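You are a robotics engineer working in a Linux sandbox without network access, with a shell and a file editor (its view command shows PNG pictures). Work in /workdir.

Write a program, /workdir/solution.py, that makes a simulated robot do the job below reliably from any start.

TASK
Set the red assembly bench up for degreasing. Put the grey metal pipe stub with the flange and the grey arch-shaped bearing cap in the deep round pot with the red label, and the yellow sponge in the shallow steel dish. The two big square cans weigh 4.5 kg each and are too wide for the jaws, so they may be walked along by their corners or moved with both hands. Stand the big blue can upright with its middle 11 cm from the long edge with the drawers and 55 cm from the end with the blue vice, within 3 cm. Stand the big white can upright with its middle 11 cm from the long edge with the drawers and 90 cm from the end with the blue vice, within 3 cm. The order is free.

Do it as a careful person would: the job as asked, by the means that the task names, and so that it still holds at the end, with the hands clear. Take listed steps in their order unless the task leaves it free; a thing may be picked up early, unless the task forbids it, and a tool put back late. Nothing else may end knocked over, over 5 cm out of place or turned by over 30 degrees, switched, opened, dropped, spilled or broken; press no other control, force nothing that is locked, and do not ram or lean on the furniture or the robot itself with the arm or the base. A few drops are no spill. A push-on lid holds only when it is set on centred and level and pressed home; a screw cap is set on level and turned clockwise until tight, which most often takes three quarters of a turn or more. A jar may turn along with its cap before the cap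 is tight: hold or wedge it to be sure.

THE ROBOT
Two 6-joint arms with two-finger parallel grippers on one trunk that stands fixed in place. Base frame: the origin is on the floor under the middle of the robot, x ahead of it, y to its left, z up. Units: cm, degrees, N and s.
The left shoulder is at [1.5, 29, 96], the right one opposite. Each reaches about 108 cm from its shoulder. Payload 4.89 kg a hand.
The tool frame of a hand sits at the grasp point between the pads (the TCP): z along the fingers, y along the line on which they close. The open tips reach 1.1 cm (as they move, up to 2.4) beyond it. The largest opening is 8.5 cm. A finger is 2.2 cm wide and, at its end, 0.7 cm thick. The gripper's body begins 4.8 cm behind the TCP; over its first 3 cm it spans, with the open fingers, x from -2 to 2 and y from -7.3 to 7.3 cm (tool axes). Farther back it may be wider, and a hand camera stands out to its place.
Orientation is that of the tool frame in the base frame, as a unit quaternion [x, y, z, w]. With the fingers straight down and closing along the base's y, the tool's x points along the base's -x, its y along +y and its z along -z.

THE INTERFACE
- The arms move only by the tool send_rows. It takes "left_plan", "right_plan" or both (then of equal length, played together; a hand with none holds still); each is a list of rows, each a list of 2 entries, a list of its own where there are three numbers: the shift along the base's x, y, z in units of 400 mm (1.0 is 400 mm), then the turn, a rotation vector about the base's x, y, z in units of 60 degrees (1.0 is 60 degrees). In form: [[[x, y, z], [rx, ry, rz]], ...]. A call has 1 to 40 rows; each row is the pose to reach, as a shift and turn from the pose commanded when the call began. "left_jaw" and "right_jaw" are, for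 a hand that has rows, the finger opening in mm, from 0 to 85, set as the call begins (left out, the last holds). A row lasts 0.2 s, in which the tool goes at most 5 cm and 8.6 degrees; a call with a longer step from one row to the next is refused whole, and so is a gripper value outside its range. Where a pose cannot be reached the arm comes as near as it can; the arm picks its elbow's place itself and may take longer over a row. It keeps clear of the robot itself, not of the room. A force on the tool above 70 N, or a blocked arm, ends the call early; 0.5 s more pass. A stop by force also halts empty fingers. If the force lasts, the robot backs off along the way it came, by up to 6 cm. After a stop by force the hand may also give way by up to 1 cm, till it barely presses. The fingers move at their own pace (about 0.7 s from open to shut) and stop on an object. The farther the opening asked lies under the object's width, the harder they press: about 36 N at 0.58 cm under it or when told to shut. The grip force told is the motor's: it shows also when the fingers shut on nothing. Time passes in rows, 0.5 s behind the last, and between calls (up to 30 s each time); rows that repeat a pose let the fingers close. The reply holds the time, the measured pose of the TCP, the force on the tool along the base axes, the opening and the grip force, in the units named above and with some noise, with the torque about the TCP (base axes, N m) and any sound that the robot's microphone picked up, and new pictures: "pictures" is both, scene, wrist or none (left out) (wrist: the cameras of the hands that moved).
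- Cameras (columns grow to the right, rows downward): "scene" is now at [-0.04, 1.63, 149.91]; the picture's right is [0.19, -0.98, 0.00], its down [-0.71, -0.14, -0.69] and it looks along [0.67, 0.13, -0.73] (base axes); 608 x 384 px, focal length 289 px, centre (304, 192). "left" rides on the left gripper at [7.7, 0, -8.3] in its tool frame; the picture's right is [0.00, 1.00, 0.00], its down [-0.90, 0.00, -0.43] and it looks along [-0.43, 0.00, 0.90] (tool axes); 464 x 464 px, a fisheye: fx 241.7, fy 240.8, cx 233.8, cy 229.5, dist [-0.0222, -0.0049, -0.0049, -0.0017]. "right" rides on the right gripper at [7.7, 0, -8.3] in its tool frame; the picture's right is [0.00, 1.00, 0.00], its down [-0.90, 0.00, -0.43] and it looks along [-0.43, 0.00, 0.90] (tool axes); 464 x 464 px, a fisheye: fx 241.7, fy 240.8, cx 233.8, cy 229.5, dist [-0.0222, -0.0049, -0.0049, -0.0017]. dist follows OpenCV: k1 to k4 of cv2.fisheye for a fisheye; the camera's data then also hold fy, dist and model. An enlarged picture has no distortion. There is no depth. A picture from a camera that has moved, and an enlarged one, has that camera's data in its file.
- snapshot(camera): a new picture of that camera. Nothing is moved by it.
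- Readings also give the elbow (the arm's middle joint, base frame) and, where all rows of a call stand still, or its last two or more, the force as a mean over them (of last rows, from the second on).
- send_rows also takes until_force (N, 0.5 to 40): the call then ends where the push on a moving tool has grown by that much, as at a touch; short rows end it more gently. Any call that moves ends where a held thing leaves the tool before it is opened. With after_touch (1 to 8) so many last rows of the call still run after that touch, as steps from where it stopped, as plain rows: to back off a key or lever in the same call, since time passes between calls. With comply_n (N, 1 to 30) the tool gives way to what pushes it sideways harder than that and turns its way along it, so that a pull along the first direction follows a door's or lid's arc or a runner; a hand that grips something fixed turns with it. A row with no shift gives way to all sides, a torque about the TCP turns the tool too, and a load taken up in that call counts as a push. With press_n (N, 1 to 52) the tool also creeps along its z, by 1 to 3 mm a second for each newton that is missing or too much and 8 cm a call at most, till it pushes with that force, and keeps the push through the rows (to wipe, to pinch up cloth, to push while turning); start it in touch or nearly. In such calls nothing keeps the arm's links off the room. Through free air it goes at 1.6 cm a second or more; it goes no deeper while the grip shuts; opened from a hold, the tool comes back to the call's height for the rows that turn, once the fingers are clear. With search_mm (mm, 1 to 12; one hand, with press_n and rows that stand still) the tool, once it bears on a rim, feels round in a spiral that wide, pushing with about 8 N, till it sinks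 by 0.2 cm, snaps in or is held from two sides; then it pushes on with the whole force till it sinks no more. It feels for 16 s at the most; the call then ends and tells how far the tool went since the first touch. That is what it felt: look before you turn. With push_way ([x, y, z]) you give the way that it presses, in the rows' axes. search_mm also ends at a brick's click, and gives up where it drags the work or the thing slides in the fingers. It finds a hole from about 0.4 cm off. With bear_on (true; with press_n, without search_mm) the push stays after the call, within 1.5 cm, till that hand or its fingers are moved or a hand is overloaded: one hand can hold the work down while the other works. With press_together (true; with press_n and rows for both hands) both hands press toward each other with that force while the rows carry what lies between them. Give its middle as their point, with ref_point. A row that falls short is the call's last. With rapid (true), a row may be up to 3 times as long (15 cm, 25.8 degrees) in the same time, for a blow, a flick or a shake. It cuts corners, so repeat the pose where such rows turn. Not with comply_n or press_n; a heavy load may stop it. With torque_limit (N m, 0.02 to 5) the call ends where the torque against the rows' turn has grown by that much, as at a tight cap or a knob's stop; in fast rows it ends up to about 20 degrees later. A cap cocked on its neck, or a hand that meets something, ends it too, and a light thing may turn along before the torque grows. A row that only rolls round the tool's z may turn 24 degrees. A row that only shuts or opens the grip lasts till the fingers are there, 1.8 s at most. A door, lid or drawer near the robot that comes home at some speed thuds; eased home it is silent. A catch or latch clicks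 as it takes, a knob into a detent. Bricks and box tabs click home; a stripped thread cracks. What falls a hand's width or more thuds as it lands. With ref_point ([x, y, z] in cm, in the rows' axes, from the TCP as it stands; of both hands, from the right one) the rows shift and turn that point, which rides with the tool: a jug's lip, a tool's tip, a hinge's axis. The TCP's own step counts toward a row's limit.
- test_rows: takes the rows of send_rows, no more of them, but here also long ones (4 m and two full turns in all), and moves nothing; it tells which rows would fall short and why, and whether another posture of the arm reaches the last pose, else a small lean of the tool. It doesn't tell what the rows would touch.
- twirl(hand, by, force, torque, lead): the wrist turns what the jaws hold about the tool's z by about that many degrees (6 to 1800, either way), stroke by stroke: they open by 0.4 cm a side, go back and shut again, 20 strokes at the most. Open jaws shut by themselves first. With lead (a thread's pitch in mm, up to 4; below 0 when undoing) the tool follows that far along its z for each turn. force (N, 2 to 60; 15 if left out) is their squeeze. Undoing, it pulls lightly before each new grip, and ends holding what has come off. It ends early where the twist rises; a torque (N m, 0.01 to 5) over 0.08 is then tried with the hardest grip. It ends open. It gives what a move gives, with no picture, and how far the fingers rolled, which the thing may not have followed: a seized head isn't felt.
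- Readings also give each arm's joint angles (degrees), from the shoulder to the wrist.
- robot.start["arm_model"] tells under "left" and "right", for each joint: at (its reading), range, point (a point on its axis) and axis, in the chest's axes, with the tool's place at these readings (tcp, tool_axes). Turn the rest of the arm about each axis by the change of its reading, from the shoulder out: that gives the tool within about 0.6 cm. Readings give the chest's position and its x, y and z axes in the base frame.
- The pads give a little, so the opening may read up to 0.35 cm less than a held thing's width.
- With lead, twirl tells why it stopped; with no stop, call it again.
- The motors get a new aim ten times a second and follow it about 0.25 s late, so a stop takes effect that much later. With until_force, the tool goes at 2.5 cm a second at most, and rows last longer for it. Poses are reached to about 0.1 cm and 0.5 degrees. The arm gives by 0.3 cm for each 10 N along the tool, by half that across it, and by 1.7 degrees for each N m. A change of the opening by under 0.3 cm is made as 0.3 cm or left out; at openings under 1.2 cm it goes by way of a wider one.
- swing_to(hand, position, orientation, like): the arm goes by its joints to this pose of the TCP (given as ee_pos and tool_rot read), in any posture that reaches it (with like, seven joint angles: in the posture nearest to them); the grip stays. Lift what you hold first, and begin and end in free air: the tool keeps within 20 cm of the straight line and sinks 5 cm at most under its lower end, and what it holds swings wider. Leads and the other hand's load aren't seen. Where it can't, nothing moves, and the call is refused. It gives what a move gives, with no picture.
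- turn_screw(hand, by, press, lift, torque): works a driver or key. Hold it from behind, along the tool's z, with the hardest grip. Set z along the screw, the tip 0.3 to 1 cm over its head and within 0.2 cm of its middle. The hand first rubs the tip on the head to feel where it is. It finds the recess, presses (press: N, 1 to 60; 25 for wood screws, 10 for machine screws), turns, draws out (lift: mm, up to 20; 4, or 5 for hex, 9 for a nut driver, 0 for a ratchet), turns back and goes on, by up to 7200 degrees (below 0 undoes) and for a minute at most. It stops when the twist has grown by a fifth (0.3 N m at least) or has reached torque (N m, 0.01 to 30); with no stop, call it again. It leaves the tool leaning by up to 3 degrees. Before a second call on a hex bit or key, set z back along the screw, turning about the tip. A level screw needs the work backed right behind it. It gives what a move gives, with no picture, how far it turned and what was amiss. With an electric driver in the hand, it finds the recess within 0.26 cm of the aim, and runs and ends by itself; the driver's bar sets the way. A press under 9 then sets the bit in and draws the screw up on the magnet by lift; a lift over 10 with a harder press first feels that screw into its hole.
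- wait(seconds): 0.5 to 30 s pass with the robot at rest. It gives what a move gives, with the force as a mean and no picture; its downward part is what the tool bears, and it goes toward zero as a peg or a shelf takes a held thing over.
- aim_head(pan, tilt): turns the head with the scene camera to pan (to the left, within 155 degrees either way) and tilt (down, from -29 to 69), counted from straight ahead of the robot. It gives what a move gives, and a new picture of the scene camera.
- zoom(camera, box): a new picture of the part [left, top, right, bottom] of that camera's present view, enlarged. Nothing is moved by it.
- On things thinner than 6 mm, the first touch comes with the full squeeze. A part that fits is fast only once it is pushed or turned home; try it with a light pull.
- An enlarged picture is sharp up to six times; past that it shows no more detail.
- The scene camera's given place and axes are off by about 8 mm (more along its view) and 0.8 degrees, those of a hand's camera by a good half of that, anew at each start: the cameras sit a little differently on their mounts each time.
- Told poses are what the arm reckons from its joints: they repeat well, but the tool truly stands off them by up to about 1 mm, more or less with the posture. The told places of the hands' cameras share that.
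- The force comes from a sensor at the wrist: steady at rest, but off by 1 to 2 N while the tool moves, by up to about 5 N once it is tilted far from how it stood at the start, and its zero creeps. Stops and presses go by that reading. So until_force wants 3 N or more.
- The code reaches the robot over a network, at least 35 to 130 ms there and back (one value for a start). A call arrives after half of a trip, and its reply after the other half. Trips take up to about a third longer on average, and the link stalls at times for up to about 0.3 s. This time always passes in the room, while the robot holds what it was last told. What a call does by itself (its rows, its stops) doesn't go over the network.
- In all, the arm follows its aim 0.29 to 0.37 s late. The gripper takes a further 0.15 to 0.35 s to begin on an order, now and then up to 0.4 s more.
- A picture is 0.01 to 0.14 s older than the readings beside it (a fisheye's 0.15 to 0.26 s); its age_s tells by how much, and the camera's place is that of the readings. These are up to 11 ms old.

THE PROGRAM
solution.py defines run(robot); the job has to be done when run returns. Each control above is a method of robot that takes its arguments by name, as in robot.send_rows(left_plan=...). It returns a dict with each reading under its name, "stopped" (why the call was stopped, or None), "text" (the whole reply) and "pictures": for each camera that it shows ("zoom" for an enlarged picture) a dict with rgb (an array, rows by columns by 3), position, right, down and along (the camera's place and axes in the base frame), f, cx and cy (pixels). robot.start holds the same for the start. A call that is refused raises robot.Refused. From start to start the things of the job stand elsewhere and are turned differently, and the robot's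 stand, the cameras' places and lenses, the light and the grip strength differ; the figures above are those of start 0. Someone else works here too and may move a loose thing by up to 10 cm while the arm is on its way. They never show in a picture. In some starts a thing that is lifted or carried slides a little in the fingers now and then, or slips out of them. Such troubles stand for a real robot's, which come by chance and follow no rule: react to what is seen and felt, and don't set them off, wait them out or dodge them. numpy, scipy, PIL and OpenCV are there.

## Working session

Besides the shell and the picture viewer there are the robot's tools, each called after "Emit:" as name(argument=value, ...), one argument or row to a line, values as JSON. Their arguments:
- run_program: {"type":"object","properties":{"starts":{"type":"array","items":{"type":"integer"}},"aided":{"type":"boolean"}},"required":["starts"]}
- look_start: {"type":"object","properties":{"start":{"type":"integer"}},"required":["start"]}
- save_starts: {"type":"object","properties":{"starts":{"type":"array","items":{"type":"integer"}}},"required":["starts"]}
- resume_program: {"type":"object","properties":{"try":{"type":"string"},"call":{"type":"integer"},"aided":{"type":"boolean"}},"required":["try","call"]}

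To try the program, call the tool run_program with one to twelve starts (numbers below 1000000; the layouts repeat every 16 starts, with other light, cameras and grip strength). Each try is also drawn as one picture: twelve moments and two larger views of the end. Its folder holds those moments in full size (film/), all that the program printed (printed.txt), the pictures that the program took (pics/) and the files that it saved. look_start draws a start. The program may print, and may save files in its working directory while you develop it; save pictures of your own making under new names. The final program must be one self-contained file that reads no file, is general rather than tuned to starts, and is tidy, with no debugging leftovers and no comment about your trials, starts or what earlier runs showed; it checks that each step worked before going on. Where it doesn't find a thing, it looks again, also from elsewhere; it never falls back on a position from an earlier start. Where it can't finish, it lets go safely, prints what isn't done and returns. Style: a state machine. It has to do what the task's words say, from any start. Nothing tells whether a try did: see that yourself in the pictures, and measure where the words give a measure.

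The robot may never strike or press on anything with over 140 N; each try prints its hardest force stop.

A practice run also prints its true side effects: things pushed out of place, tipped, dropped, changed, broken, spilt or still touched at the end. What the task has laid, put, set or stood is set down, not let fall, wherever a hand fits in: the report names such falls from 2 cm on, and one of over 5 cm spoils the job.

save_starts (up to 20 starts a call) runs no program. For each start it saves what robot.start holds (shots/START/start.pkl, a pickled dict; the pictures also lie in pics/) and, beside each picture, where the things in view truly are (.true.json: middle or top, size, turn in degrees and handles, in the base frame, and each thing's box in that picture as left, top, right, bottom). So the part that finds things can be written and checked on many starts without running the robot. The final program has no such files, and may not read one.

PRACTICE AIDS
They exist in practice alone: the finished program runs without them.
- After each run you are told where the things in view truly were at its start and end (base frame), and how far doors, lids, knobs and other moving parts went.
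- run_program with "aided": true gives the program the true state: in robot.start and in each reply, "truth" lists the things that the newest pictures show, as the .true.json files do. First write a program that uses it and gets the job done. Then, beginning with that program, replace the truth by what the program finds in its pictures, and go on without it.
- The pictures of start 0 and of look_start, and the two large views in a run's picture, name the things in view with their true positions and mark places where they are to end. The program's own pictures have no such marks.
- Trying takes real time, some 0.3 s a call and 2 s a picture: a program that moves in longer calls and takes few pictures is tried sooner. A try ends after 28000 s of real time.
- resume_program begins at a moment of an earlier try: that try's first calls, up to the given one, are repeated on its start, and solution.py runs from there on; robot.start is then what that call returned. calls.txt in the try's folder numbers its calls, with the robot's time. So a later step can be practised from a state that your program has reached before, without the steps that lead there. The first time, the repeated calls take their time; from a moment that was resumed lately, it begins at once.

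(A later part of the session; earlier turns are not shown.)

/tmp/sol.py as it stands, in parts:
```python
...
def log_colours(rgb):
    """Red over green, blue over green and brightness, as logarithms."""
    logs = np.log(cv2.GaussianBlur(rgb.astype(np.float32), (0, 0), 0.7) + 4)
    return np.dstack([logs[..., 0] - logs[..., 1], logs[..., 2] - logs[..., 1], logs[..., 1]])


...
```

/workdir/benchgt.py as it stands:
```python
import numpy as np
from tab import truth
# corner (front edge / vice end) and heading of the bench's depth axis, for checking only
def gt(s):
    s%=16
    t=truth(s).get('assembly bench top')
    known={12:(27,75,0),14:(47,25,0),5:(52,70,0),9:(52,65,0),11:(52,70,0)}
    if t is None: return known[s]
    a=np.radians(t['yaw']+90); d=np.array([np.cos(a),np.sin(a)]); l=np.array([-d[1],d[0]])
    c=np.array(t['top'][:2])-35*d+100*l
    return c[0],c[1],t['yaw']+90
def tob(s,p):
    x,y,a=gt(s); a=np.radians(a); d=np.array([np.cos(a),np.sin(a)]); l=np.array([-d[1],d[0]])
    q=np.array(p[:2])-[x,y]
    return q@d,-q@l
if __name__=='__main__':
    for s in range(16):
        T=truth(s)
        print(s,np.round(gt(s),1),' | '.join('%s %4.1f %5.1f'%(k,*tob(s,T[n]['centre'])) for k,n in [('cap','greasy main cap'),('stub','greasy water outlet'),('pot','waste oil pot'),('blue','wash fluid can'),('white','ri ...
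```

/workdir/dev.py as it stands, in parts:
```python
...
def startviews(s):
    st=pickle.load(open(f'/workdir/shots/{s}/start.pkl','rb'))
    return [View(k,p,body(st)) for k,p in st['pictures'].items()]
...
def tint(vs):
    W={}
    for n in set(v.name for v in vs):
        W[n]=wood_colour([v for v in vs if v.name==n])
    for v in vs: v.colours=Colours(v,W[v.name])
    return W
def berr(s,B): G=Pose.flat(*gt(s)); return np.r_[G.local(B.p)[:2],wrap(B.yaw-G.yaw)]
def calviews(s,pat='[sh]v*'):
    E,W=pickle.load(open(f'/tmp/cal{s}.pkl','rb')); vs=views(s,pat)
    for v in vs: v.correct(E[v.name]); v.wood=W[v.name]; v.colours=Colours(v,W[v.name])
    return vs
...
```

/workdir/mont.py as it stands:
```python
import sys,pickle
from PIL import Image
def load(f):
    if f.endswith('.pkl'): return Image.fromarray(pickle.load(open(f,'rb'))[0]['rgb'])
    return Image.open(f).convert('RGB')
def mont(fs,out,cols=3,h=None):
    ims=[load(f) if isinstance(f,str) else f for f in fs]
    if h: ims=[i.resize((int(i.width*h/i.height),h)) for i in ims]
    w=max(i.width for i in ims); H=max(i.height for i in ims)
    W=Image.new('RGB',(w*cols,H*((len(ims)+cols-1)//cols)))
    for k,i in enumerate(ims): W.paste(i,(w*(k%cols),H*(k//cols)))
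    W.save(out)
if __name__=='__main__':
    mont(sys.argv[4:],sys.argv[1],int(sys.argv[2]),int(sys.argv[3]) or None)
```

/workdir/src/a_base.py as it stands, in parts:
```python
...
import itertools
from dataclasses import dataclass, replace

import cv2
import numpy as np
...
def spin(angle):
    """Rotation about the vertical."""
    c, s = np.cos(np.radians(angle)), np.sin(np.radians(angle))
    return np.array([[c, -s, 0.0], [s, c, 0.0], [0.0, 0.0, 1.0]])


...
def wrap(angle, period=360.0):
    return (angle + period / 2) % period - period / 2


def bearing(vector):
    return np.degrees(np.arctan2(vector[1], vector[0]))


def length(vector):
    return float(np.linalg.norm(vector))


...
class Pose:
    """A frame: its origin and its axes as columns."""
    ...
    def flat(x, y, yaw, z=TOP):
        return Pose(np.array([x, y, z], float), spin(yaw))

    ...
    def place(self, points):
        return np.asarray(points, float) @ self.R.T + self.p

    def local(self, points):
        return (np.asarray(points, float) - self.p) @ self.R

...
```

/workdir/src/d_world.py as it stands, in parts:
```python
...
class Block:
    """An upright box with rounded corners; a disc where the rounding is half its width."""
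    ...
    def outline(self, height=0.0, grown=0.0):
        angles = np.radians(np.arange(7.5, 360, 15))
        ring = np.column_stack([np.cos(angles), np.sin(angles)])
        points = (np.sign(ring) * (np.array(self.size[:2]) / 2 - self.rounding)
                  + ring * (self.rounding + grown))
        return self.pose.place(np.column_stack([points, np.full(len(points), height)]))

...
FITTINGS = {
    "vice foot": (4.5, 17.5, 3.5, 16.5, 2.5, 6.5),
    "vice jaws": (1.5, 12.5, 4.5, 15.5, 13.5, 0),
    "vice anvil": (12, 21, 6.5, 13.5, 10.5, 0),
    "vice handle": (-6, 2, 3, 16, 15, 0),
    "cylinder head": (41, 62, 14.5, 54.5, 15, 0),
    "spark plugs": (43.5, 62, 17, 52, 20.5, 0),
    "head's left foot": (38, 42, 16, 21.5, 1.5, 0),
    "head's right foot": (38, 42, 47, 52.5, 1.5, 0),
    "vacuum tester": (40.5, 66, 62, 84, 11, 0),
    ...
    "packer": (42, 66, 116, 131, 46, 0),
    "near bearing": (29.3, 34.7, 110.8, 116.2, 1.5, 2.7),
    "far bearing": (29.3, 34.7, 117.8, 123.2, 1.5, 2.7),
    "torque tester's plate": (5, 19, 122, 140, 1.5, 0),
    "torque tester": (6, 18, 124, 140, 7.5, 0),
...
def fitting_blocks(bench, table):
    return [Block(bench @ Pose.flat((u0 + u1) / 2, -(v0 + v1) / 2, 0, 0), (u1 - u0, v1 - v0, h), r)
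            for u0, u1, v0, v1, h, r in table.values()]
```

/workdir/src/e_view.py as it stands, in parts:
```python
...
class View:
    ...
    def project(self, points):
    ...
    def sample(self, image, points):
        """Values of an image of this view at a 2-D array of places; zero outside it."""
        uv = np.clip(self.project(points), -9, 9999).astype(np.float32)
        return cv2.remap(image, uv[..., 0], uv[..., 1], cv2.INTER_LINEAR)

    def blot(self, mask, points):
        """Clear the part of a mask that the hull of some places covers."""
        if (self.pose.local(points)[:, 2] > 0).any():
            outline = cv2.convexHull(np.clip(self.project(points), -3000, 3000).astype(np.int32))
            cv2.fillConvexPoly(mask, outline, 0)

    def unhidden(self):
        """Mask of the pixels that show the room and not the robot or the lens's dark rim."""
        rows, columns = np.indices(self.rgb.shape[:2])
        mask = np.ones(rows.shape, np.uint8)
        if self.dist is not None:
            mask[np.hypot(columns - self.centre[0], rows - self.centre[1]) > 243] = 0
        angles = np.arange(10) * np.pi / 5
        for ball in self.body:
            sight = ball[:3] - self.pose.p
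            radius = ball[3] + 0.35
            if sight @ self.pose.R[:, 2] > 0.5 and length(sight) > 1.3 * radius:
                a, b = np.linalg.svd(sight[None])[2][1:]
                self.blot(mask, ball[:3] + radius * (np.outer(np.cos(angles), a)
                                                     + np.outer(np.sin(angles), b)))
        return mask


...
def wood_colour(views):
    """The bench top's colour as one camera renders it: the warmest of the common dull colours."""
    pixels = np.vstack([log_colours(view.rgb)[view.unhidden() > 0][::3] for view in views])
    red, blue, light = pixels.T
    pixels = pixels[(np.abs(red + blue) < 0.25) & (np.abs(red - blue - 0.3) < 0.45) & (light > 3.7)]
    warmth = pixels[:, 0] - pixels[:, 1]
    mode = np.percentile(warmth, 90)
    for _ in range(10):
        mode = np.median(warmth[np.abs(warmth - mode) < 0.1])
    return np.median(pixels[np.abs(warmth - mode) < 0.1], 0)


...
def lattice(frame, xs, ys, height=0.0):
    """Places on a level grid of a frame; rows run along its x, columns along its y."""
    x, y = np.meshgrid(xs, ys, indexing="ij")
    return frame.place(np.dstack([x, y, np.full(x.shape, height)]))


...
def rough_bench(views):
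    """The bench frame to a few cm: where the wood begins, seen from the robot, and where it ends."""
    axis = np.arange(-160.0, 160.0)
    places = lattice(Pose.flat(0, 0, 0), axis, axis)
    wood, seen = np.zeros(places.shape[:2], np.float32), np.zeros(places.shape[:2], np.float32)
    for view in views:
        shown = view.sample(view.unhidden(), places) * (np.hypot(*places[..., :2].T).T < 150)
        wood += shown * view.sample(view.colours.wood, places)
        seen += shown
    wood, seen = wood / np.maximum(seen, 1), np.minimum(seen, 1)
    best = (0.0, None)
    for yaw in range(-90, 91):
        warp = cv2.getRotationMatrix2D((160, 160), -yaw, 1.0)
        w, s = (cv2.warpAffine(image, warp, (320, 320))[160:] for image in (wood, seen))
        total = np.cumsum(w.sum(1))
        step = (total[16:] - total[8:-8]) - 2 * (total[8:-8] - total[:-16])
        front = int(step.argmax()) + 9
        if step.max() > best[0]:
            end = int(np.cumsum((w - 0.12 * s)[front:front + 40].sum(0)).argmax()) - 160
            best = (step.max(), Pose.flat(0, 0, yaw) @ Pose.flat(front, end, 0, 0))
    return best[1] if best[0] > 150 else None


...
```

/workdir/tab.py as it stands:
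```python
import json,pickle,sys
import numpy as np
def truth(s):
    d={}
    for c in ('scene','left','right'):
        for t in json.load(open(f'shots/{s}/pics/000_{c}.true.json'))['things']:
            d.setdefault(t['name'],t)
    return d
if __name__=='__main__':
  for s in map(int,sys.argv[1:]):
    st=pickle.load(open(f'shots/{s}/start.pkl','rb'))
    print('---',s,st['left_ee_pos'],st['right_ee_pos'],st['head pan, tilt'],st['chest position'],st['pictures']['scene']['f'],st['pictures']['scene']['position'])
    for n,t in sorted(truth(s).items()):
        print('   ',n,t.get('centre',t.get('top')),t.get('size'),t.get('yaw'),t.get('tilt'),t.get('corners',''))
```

View /workdir/pics/a.png

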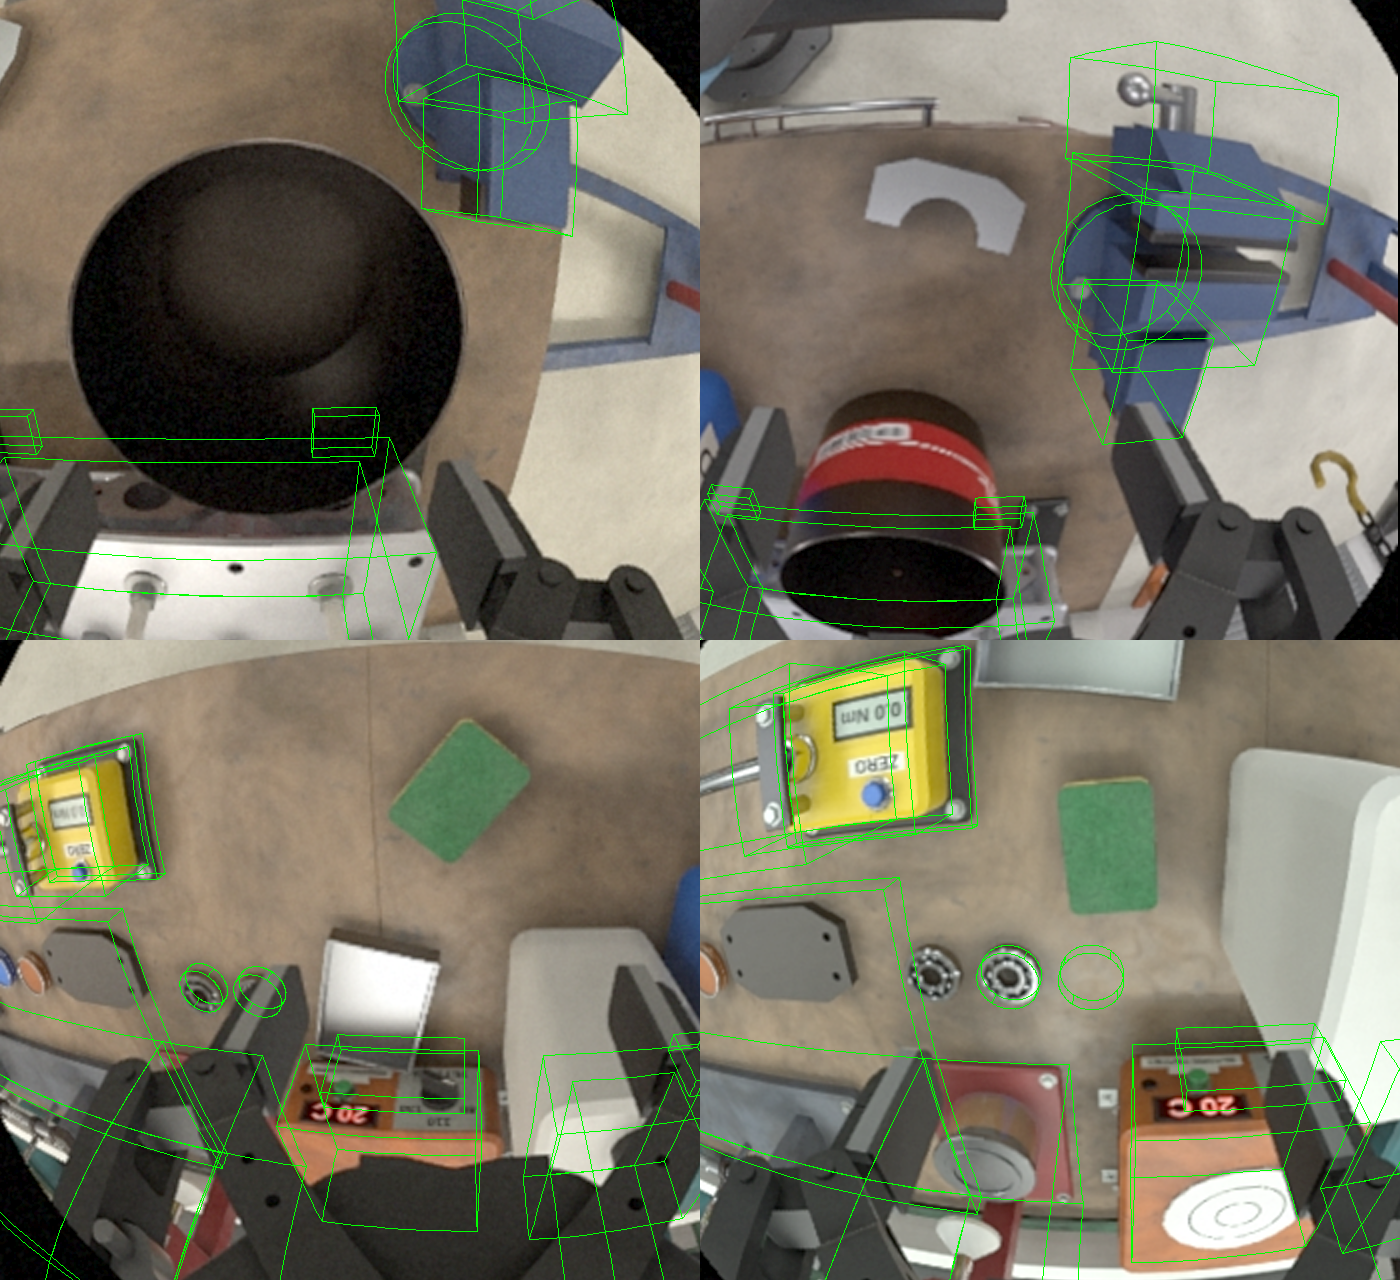

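```bash
cd /workdir; python3 - <<'E'
s=open('src/d_world.py').read()
s=s.replace('(41, 62, 14.5, 54.5, 15, 0)','(41, 62, 13, 55, 14.5, 0)').replace('(38, 42, 16, 21.5, 1.5, 0)','(37.5, 42, 12, 18, 1.5, 0)').replace('(38, 42, 47, 52.5, 1.5, 0)','(37.5, 42, 50, 56, 1.5, 0)')
s=s.replace('''    "near bearing": (29.3, 34.7, 110.8, 116.2, 1.5, 2.7),
    "far bearing": (29.3, 34.7, 117.8, 123.2, 1.5, 2.7),
''','')
s+='''

def rounded(long, wide, rounding, x=0.0):
    return Block(Pose.flat(x, 0, 0), (long, wide, 0), rounding).outline()[:, :2]


@dataclass(frozen=True)
class Patch:
    """An outline of a thing, and the colour that fills it at each of some heights."""
    outline: np.ndarray
    colours: tuple
    weight: float = 1.0


@dataclass(frozen=True)
class Kind:
    """What a thing looks like; period is the turn after which it looks the same."""
    size: tuple
    rounding: float
    period: int
    patches: tuple


CAN_CAP = np.array([-4.3, 0.0, 21.0])        # the foot of a can's screw cap, in the can's frame
POT_FLOOR, POT_INSIDE = 0.7, 8.6
ARCH = np.array([(-5.5, 2.6), (-5.5, -1.5), (-2.9, -2.6), (2.9, -2.6), (5.5, -1.5), (5.5, 2.6)]
                + [(2.9 * np.cos(a), 2.6 - 2.9 * np.sin(a)) for a in np.linspace(0, np.pi, 11)])
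FLANGE = np.array([(4.8, 0), (2.4, 2.85), (0, 3.4), (-2.4, 2.85),
                   (-4.8, 0), (-2.4, -2.85), (0, -3.4), (2.4, -2.85)])


def can_kind(colour):
    return Kind((17, 13, 23.5), 1.5, 360, (
        Patch(rounded(17, 13, 1.5), ((colour, 20.3), ("not_wood", 0.8)), 0.5),
        Patch(rounded(4, 4, 2, CAN_CAP[0]), (("screw_cap", 23.4), ("screw_cap", 21.3)), 0.5)))


KINDS = {
    "blue can": can_kind("blue"),
    "white can": can_kind("white"),
    "pot": Kind((18, 18, 17), 9, 0, (Patch(rounded(18, 18, 9), (("pot", 17), ("pot", 5))),)),
    "sponge": Kind((9, 6, 3.2), 0.5, 180,
                   (Patch(rounded(9, 6, 0.5), (("sponge", 3.0), ("sponge", 0.5))),)),
    "dish": Kind((14, 10, 2.5), 0, 180, (Patch(rounded(14, 10, 0), (("grey", 2.4),)),)),
    "bearing cap": Kind((11, 5.2, 2.2), 0.3, 360, (Patch(ARCH, (("grey", 2.2),)),)),
    "pipe stub": Kind((9.6, 6.8, 6), 3.4, 180, (Patch(FLANGE, (("grey", 0.8),)),)),
}
CANS = ("blue can", "white can")
CAN_GOALS = {"blue can": (11.0, -55.0, 0.0), "white can": (11.0, -90.0, 0.0)}
HOMES = {"bearing cap": "pot", "pipe stub": "pot", "sponge": "dish"}


def block_of(name, pose):
    return Block(pose, KINDS[name].size, KINDS[name].rounding)
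'''
open('src/d_world.py','w').write(s)
s=open('src/e_view.py').read()
s=s.replace('''        wood += shown * view.sample(view.colours.wood, places)
        seen += shown
    wood, seen = wood / np.maximum(seen, 1), np.minimum(seen, 1)
''','''        wood += shown * (view.sample(view.colours.wood, places) > 0.7)
        seen += shown
    wood, seen = wood / np.maximum(seen, 1), np.minimum(seen, 1)
''')
s=s.replace('''            end = int(np.cumsum((w - 0.12 * s)[front:front + 40].sum(0)).argmax()) - 160
''','''            end = int(np.cumsum((w - 0.12 * s)[front:front + 25].sum(0)).argmax()) - 160
''')
s=s.replace('''    def unhidden(self):''','''    def blot_block(self, mask, block, grown=0.3):
        ring = np.array([block.outline(z, grown) for z in (0, block.size[2] / 2, block.size[2])])
        self.blot(mask, np.vstack([*ring, *(ring + np.roll(ring, 1, 1)) / 2]))

    @cached_property
    def unhidden(self):''').replace('unhidden()','unhidden')
open('src/e_view.py','w').write(s)
s=open('src/a_base.py').read()
s=s.replace("from dataclasses import dataclass, replace\n","from dataclasses import dataclass, replace\nfrom functools import cached_property\n")
open('src/a_base.py','w').write(s)
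E
cat > src/f_find.py <<'E'


# ---------------------------------------------------------------- finding the things

def evidence(views, masks, colours, frame, xs, ys):
    """For each cell of a grid: 1 where the colours fill its column, -1 where not, 0 if unseen."""
    total, weights = np.zeros((2, len(xs), len(ys)), np.float32)
    for view, mask in zip(views, masks):
        filled, shown = 1.0, 1.0
        for colour, height in colours:
            places = lattice(frame, xs, ys, height)
            filled = np.minimum(filled, view.sample(getattr(view.colours, colour), places))
            shown = shown * view.sample(mask, places)
        sight = view.pose.p - places
        far = np.linalg.norm(sight, axis=2)
        weight = shown * (sight[..., 2].clip(0) / far) ** 6 * (45 / far) ** 2
        total += weight * (2 * filled - 1)
        weights += weight
    return total / (weights + 0.002)


def stencil(outline, yaw, res, half):
    """Weights that reward a filled outline and an empty band round it; a perfect match is 1."""
    fine = 3
    inside = np.zeros((fine * (2 * half + 1),) * 2, np.uint8)
    corners = (outline @ spin(yaw)[:2, :2].T / res + half + 0.5) * fine - 0.5
    cv2.fillPoly(inside, [np.round(corners[:, ::-1] * 16).astype(np.int32)], 1, shift=4)
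    band = 1.1 * fine / res
    outer = (inside == 0) & (cv2.distanceTransform(1 - inside, cv2.DIST_L2, 3) <= band)
    inner = inside * np.where(cv2.distanceTransform(inside, cv2.DIST_L2, 3) <= band, 1.0, 0.15)
    weights = (inner / inner.sum() - outer / outer.sum()) / 2
    return cv2.resize(weights.astype(np.float32), (2 * half + 1,) * 2,
                      interpolation=cv2.INTER_AREA) * fine ** 2


def best_match(kind, views, masks, frame, window, yaws, res):
    """The score and pose of a kind's best match with its middle in a window of a frame."""
    half = int((np.hypot(*kind.size[:2]) / 2 + 1.5) / res)
    xs, ys = (np.arange(low - half * res, high + (half + 0.5) * res, res) for low, high in window)
    maps = [evidence(views, masks, patch.colours, frame, xs, ys) for patch in kind.patches]
    best = (-1.0, None)
    for yaw in yaws:
        fit = sum(patch.weight * cv2.matchTemplate(image, stencil(patch.outline, yaw, res, half),
                                                   cv2.TM_CCORR)
                  for patch, image in zip(kind.patches, maps))
        i, j = np.unravel_index(fit.argmax(), fit.shape)
        if fit[i, j] > best[0]:
            best = (float(fit[i, j]), frame @ Pose.flat(xs[i + half], ys[j + half], yaw, 0))
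    return best


def hiding_masks(views, bench, blocks, floor):
    """For each view, the pixels that none of the blocks covers (nor the floor, if asked)."""
    masks = []
    for view in views:
        mask = view.unhidden.copy()
        for block in blocks:
            view.blot_block(mask, block)
        if floor:
            on_top = np.zeros_like(mask)
            corners = [(0.3, -0.3), (0.3, -170), (60, -170), (60, -0.3), (0.3, -0.3)]
            rim = np.vstack([np.linspace((*a, 0), (*b, 0), 40) for a, b in zip(corners, corners[1:])])
            cv2.fillPoly(on_top, [view.project(bench.place(rim)).astype(np.int32)], 1)
            mask &= on_top
        masks.append(mask)
    return masks


def locate(name, views, bench, known, near=None, within=13.0):
    """Search the bench, or a square round a place, for a thing; gives a score and a pose."""
    kind, order = KINDS[name], list(KINDS)
    small = kind.size[2] < 10
    blocks = [block_of(other, pose) for other, pose in known.items()
              if name not in CANS and order.index(other) < order.index(name)]
    masks = hiding_masks(views, bench, blocks + small * fitting_blocks(bench, FITTINGS), small)
    window = np.array([(1.0, 38.0), (-128.0, -3.0)])
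    if near is not None:
        middle = bench.local(near)[:2, None]
        window = np.clip(middle + [-within, within], window[:, :1], window[:, 1:])
    _, pose = best_match(kind, views, masks, bench, window, range(0, kind.period or 1, 9), 0.5)
    yaws = np.arange(-9, 9.1, 1.5) if kind.period else [0]
    return best_match(kind, views, masks, pose, [(-1.2, 1.2)] * 2, yaws, 0.12)


def clutter(views, bench, known):
    """Low keep-out blocks round whatever else lies on the bench."""
    res = 0.5
    blocks = [block_of(name, pose) for name, pose in known.items()] + fitting_blocks(bench, FITTINGS)
    xs, ys = np.arange(1, 39, res), np.arange(-130, -1, res)
    masks = hiding_masks(views, bench, blocks, True)
    there = evidence(views, masks, (("grey", 0.8),), bench, xs, ys) > 0
    there = cv2.morphologyEx(there.astype(np.uint8), cv2.MORPH_CLOSE, np.ones((3, 3)))
    there = cv2.morphologyEx(there, cv2.MORPH_OPEN, np.ones((5, 5)))
    found = []
    for contour in cv2.findContours(there, cv2.RETR_EXTERNAL, cv2.CHAIN_APPROX_NONE)[0]:
        if cv2.contourArea(contour) * res ** 2 > 8:
            (j, i), (a, b), yaw = cv2.minAreaRect(contour)
            size = (b * res + 1, a * res + 1, 1.8)
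            found.append(Block(bench @ Pose.flat(xs[0] + i * res, ys[0] + j * res, -yaw, 0),
                               size, min(size[:2]) / 3))
    return found
E
cat >> dev.py <<'E'
TN={'blue can':'wash fluid can','white can':'rinse aid can','pot':'waste oil pot','sponge':'sponge','dish':'nut dish','bearing cap':'greasy main cap','pipe stub':'greasy water outlet'}
def tpose(t,n):
    if n=='sponge':
        c=np.array(t['corners']); e=[c[1]-c[0],c[2]-c[1]]; yaw=bearing(max(e,key=lambda x:length(x[:2])))
    else: yaw=t['yaw']+(180 if n in CANS else 0)
    return Pose.flat(*t['centre'][:2],yaw)
def perr(n,P,G): return '%4.1f %4.1f %3.0f'%(*(P.p-G.p)[:2],wrap(P.yaw-G.yaw,KINDS[n].period) if KINDS[n].period else 0)
E
cat > t4.py <<'E'
from dev import *
import time
for s in range(16):
    sv=startviews(s); tint(sv); R=berr(s,rough_bench(sv))
    B=Pose.flat(*gt(s)); T=truth(s); vs=calviews(s,'sv*'); known={}; out=[]; o2=[]; t=time.time()
    for n in KINDS:
        sc,P=locate(n,vs,B,known); G=tpose(T[TN[n]],n); known[n]=P; out.append('%.2f %s'%(sc,perr(n,P,G)))
    t=time.time()-t; cl=clutter(vs,B,known)
    for n,k in zip(KINDS,'blue white pot sponge dish cap stub'.split()):
        hv=calviews(s,'hv_'+k)
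        sc,P=locate(n,hv,B,known,known[n].p); o2.append('%.2f %s'%(sc,perr(n,P,tpose(T[TN[n]],n))))
    print('%2d'%s,'|'.join(out),R[1].round(),[tuple(np.r_[B.local(b.pose.p)[:2],b.size[:2]].round().astype(int).tolist()) for b in cl]); print('  ','|'.join(o2),'%.1f'%t)
E
python3 t4.py
```

```text
 0 0.64 -0.0 -0.1  -2|0.81 -0.4 -0.0   0|0.38 -0.4 -0.5   0|0.64 -0.2  0.0  -0|0.84 -0.5  0.0   0|0.70  0.0 -0.1   0|0.82 -0.3  0.1  -1 -10.0 [(32, -114, 6, 6), (32, -121, 5, 6)]
   0.83 -0.1 -0.0   0|0.85 -0.4 -0.0   0|0.58  0.1 -0.0   0|0.76 -0.2  0.0  -2|0.88 -0.3  0.0   0|0.75 -0.0 -0.1   0|0.85 -0.4  0.2  -1 2.0
 1 0.49 -0.2  0.1   3|0.82 -0.3 -0.1   0|0.52  0.0 -0.4   0|0.65 -0.2 -0.4   0|0.76 -0.1 -0.1   0|0.76 -0.0 -0.0   1|0.71  0.1 -0.1  -2 -9.0 [(32, -121, 6, 6)]
   0.80 -0.2 -0.0   2|0.82 -0.2 -0.1   0|0.81  0.1  0.1   0|0.70  0.0 -0.2  -3|0.82 -0.1 -0.1   0|0.79  0.1  0.0   2|0.77  0.3  0.0  -2 1.7
 2 0.51 -0.1 -0.0   2|0.76 -0.1 -0.0   0|0.50  0.9 -0.5   0|0.82  0.2 -0.2   0|0.57 -0.1 -0.2  -1|0.89  0.2 -0.1  -0|0.81  0.2 -0.1  -2 -11.0 [(33, -114, 6, 6), (33, -121, 6, 6)]
   0.67  0.3 -0.0   2|0.73 -0.0  0.1   0|0.79  0.3 -0.1   0|0.84  0.2  0.0  -1|0.61  0.0 -0.1  -1|0.89  0.2  0.2  -0|0.85  0.2 -0.2   1 1.7
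 3 0.56  0.1 -0.1   2|0.77 -0.1 -0.3  -2|0.54  0.1 -0.3   0|0.85  0.1 -0.5  -0|0.66  0.0 -0.2  -1|0.85  0.2 -0.1  -1|0.74  0.1 -0.2   0 -10.0 [(32, -114, 6, 6), (32, -120, 5, 6)]
   0.65  0.4  0.1   2|0.72 -0.1 -0.3  -2|0.58  0.3 -0.0   0|0.86  0.2 -0.3  -0|0.76  0.3 -0.2  -1|0.87  0.2  0.2   0|0.80  0.1 -0.1   0 1.4
 4 0.59  0.2  0.1   2|0.75 -0.0 -0.0   0|0.47  0.6  0.1   0|0.64 -0.2 -0.1  -1|0.84 -0.2 -0.1   0|0.88  0.0  0.1  -0|0.82 -0.0  0.0  -2 -11.0 [(32, -122, 6, 6)]
   0.81  0.2 -0.1  -1|0.87  0.1 -0.1   0|0.82  0.2 -0.2   0|0.75 -0.1 -0.1  -1|0.86  0.1 -0.0   0|0.88  0.2 -0.1   1|0.84  0.1 -0.1  -2 1.4
 5 0.53 -0.1  0.1   2|0.81 -0.1  0.0   0|0.49 -0.5 -0.0   0|0.85  0.1 -0.2  -0|0.76  0.0 -0.1  -0|0.77  0.0  0.1   2|0.82  0.1  0.0   2 -11.0 [(30, -118, 6, 6), (30, -126, 5, 6)]
   0.60  0.1  0.1   2|0.87  0.0  0.0   0|0.75  0.5  0.4   0|0.84  0.2 -0.1  -0|0.82  0.2  0.0  -0|0.80  0.2  0.1   3|0.84  0.3  0.3   2 1.4
 6 0.45  0.0  0.3   3|0.72 -0.1  0.0   0|0.46 -0.0  0.1   0|0.47 -0.3 -0.2   2|0.80 -0.2 -0.0   1|0.80 -0.1 -0.1   0|0.77 -0.2 -0.1  -2 -8.0 [(32, -114, 6, 6), (32, -121, 6, 6)]
   0.76  0.1  0.0   2|0.85 -0.2 -0.1  -1|0.47  0.4 -0.4   0|0.62 -0.4  0.1   3|0.83  0.1  0.0   1|0.82  0.1 -0.1   0|0.84 -0.3 -0.4   0 1.3
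 7 0.66  0.1  0.1   0|0.77 -0.2 -0.0   0|0.52 -0.2 -0.0   0|0.74  0.1 -0.2  -2|0.81 -0.1 -0.1   0|0.89  0.0  0.1  -0|0.79 -0.1 -0.2   0 -10.0 [(32, -115, 6, 6), (32, -122, 5, 6)]
   0.81 -0.0  0.4   0|0.86 -0.2  0.1   0|0.72  0.2  0.4   0|0.82 -0.0  0.1  -2|0.84 -0.1  0.3   0|0.87  0.0  0.3  -0|0.84  0.1  0.1   0 1.5
 8 0.63  0.1 -0.1   2|0.80 -0.4  0.0   2|0.45 -0.2 -0.2   0|0.87 -0.0  0.2  -1|0.80  0.1  0.3  -0|0.67  0.4 -0.1   2|0.80  0.0  0.1   0 -10.0 [(32, -120, 5, 5)]
   0.66  0.5  0.1   0|0.78 -0.4  0.1   0|0.74  0.6 -0.1   0|0.90  0.0 -0.2   1|0.87  0.0  0.0   1|0.72  0.5 -0.0   1|0.86 -0.1 -0.0   0 1.2
 9 0.57 -0.3 -0.1   0|0.82 -0.5  0.0   0|0.48 -0.5  0.1   0|0.90 -0.3 -0.2   0|0.59 -0.2  0.1  -2|0.89 -0.0 -0.1  -0|0.79 -0.2  0.0  -1 -10.0 [(32, -127, 4, 4), (32, -121, 6, 6)]
   0.62  0.2 -0.3  -2|0.86 -0.5  0.0  -2|0.71 -0.0 -0.1   0|0.89 -0.3 -0.2   0|0.68 -0.1  0.1   0|0.90 -0.0 -0.0  -0|0.85 -0.2 -0.0  -1 1.5
10 0.43 -0.3  0.2   2|0.76 -0.3 -0.2  -2|0.46 -0.2 -0.3   0|0.54 -0.4 -0.4  -4|0.77 -0.3 -0.2   0|0.70  0.2  0.1   0|0.79 -0.1 -0.0  -1 -9.0 [(32, -121, 6, 6), (32, -114, 6, 6)]
   0.58  0.0  0.0   2|0.75 -0.3 -0.1   0|0.82  0.1  0.1   0|0.61 -0.2 -0.4  -4|0.79 -0.5 -0.2  -1|0.72  0.1  0.2  -2|0.82 -0.1  0.0  -1 1.5
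11 0.48 -0.4 -0.0   2|0.84 -0.4 -0.0   0|0.69 -0.0 -0.3   0|0.87 -0.1 -0.2  -0|0.78 -0.2  0.2  -2|0.85 -0.1 -0.2   0|0.82 -0.1 -0.0  -1 -5.0 [(32, -121, 6, 6)]
   0.61  0.2 -0.0   2|0.88 -0.4 -0.0   0|0.82  0.1 -0.2   0|0.87 -0.1 -0.2  -0|0.83 -0.2  0.1  -2|0.88  0.0 -0.1   0|0.86 -0.2  0.1  -1 1.4
12 0.47 -0.2 -0.2   2|0.81 -0.1 -0.1  -2|0.44 -0.8 -0.5   0|0.63 -0.3 -0.1  -1|0.75  0.0  0.0  -1|0.82  0.1 -0.2   0|0.76  0.2 -0.2  -2 -7.0 [(32, -114, 6, 6), (32, -122, 5, 6)]
   0.80  0.3 -0.3   2|0.87  0.0 -0.2   0|0.73  0.3 -0.0   0|0.75 -0.0 -0.1  -1|0.78  0.1 -0.2   0|0.84  0.1  0.1   0|0.77  0.3 -0.3  -2 2.0
13 0.54  0.1 -0.2  -2|0.83 -0.0 -0.1   0|0.52 -0.4 -0.2   0|0.84  0.1 -0.2   1|0.75 -0.0 -0.4   0|0.84  0.1 -0.2  -2|0.65  0.4 -0.2  -2 -12.0 [(32, -113, 6, 6), (32, -120, 5, 6)]
   0.79  0.3 -0.1  -2|0.87  0.1 -0.1   0|0.79  0.5 -0.0   0|0.88  0.2 -0.2  -1|0.82  0.2 -0.2   0|0.88  0.2 -0.1  -2|0.81  0.2 -0.2  -2 1.7
14 0.68 -0.2 -0.1  -2|0.73 -0.1 -0.0   0|0.47 -0.2  0.1   0|0.74  0.2 -0.1   0|0.84 -0.3  0.0  -0|0.78 -0.1 -0.1   0|0.77 -0.2  0.1  -2 -11.0 [(32, -121, 6, 6)]
   0.80 -0.3 -0.3  -2|0.84 -0.1 -0.0   0|0.81  0.0  0.1   0|0.82 -0.1 -0.3   0|0.85 -0.3 -0.1  -0|0.82 -0.2  0.0   0|0.85 -0.1  0.1   1 1.6
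15 0.70 -0.1  0.1   0|0.77 -0.3  0.1   0|0.39 -0.6 -0.2   0|0.69  0.1 -0.2   2|0.65  0.0 -0.1   0|0.88  0.0  0.2  -1|0.63  0.0  0.1   0 -6.0 [(32, -121, 6, 6)]
   0.83 -0.1  0.2   0|0.77 -0.3 -0.0   0|0.58 -0.1  0.2   0|0.66  0.2 -0.2   4|0.72  0.4 -0.0  -1|0.89 -0.1  0.3   0|0.66  0.1  0.1   0 1.6
```

```bash
cd /workdir; cat > t2.py <<'E'
from dev import *
ims=[]
for s,n in ((10,'svleft46'),(6,'hv_pot'),(0,'hv_pot')):
    v=calviews(s,n)[0]; c=v.colours
    ims+=[Image.fromarray(v.rgb),Image.fromarray((np.dstack([c.pot,c.wood*.6,c.blue])*255).astype(np.uint8)),Image.fromarray((np.dstack([c.screw_cap,c.white,c.grey])*255).astype(np.uint8))]
mont(ims,'pics/a.png',3,400)
v=calviews(10,'svleft46')[0]; B=Pose.flat(*gt(10)); F=log_colours(v.rgb)-v.wood
for p in [(32,-64.8,21),(24,-60,21),(28,-58.3,19),(19.6,-64,10),(19,-10,10.5),(8,-10,13),(8,-14,6)]:
    f=v.sample(F.astype(np.float32),B.place([[p]]))[0,0]; print(p,f,1+(f[0]-f[1])/.33,-(f[0]+f[1])/2)
E
python3 t2.py
```

```text
(32, -64.8, 21) [-0.51  0.68  0.29] -2.6291196 -0.085632145
(24, -60, 21) [-0.45  0.66  0.25] -2.3684072 -0.105380476
(28, -58.3, 19) [-0.74  0.85 -0.56] -3.8185282 -0.053701013
(19.6, -64, 10) [-0.64  0.81 -0.41] -3.392549 -0.08237213
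(19, -10, 10.5) [-0.41  0.55 -0.28] -1.9108217 -0.06627181
(8, -10, 13) [-0.35  0.51 -0.47] -1.5961912 -0.07923119
(8, -14, 6) [-0.44  0.61 -0.8 ] -2.158911 -0.08462289
```

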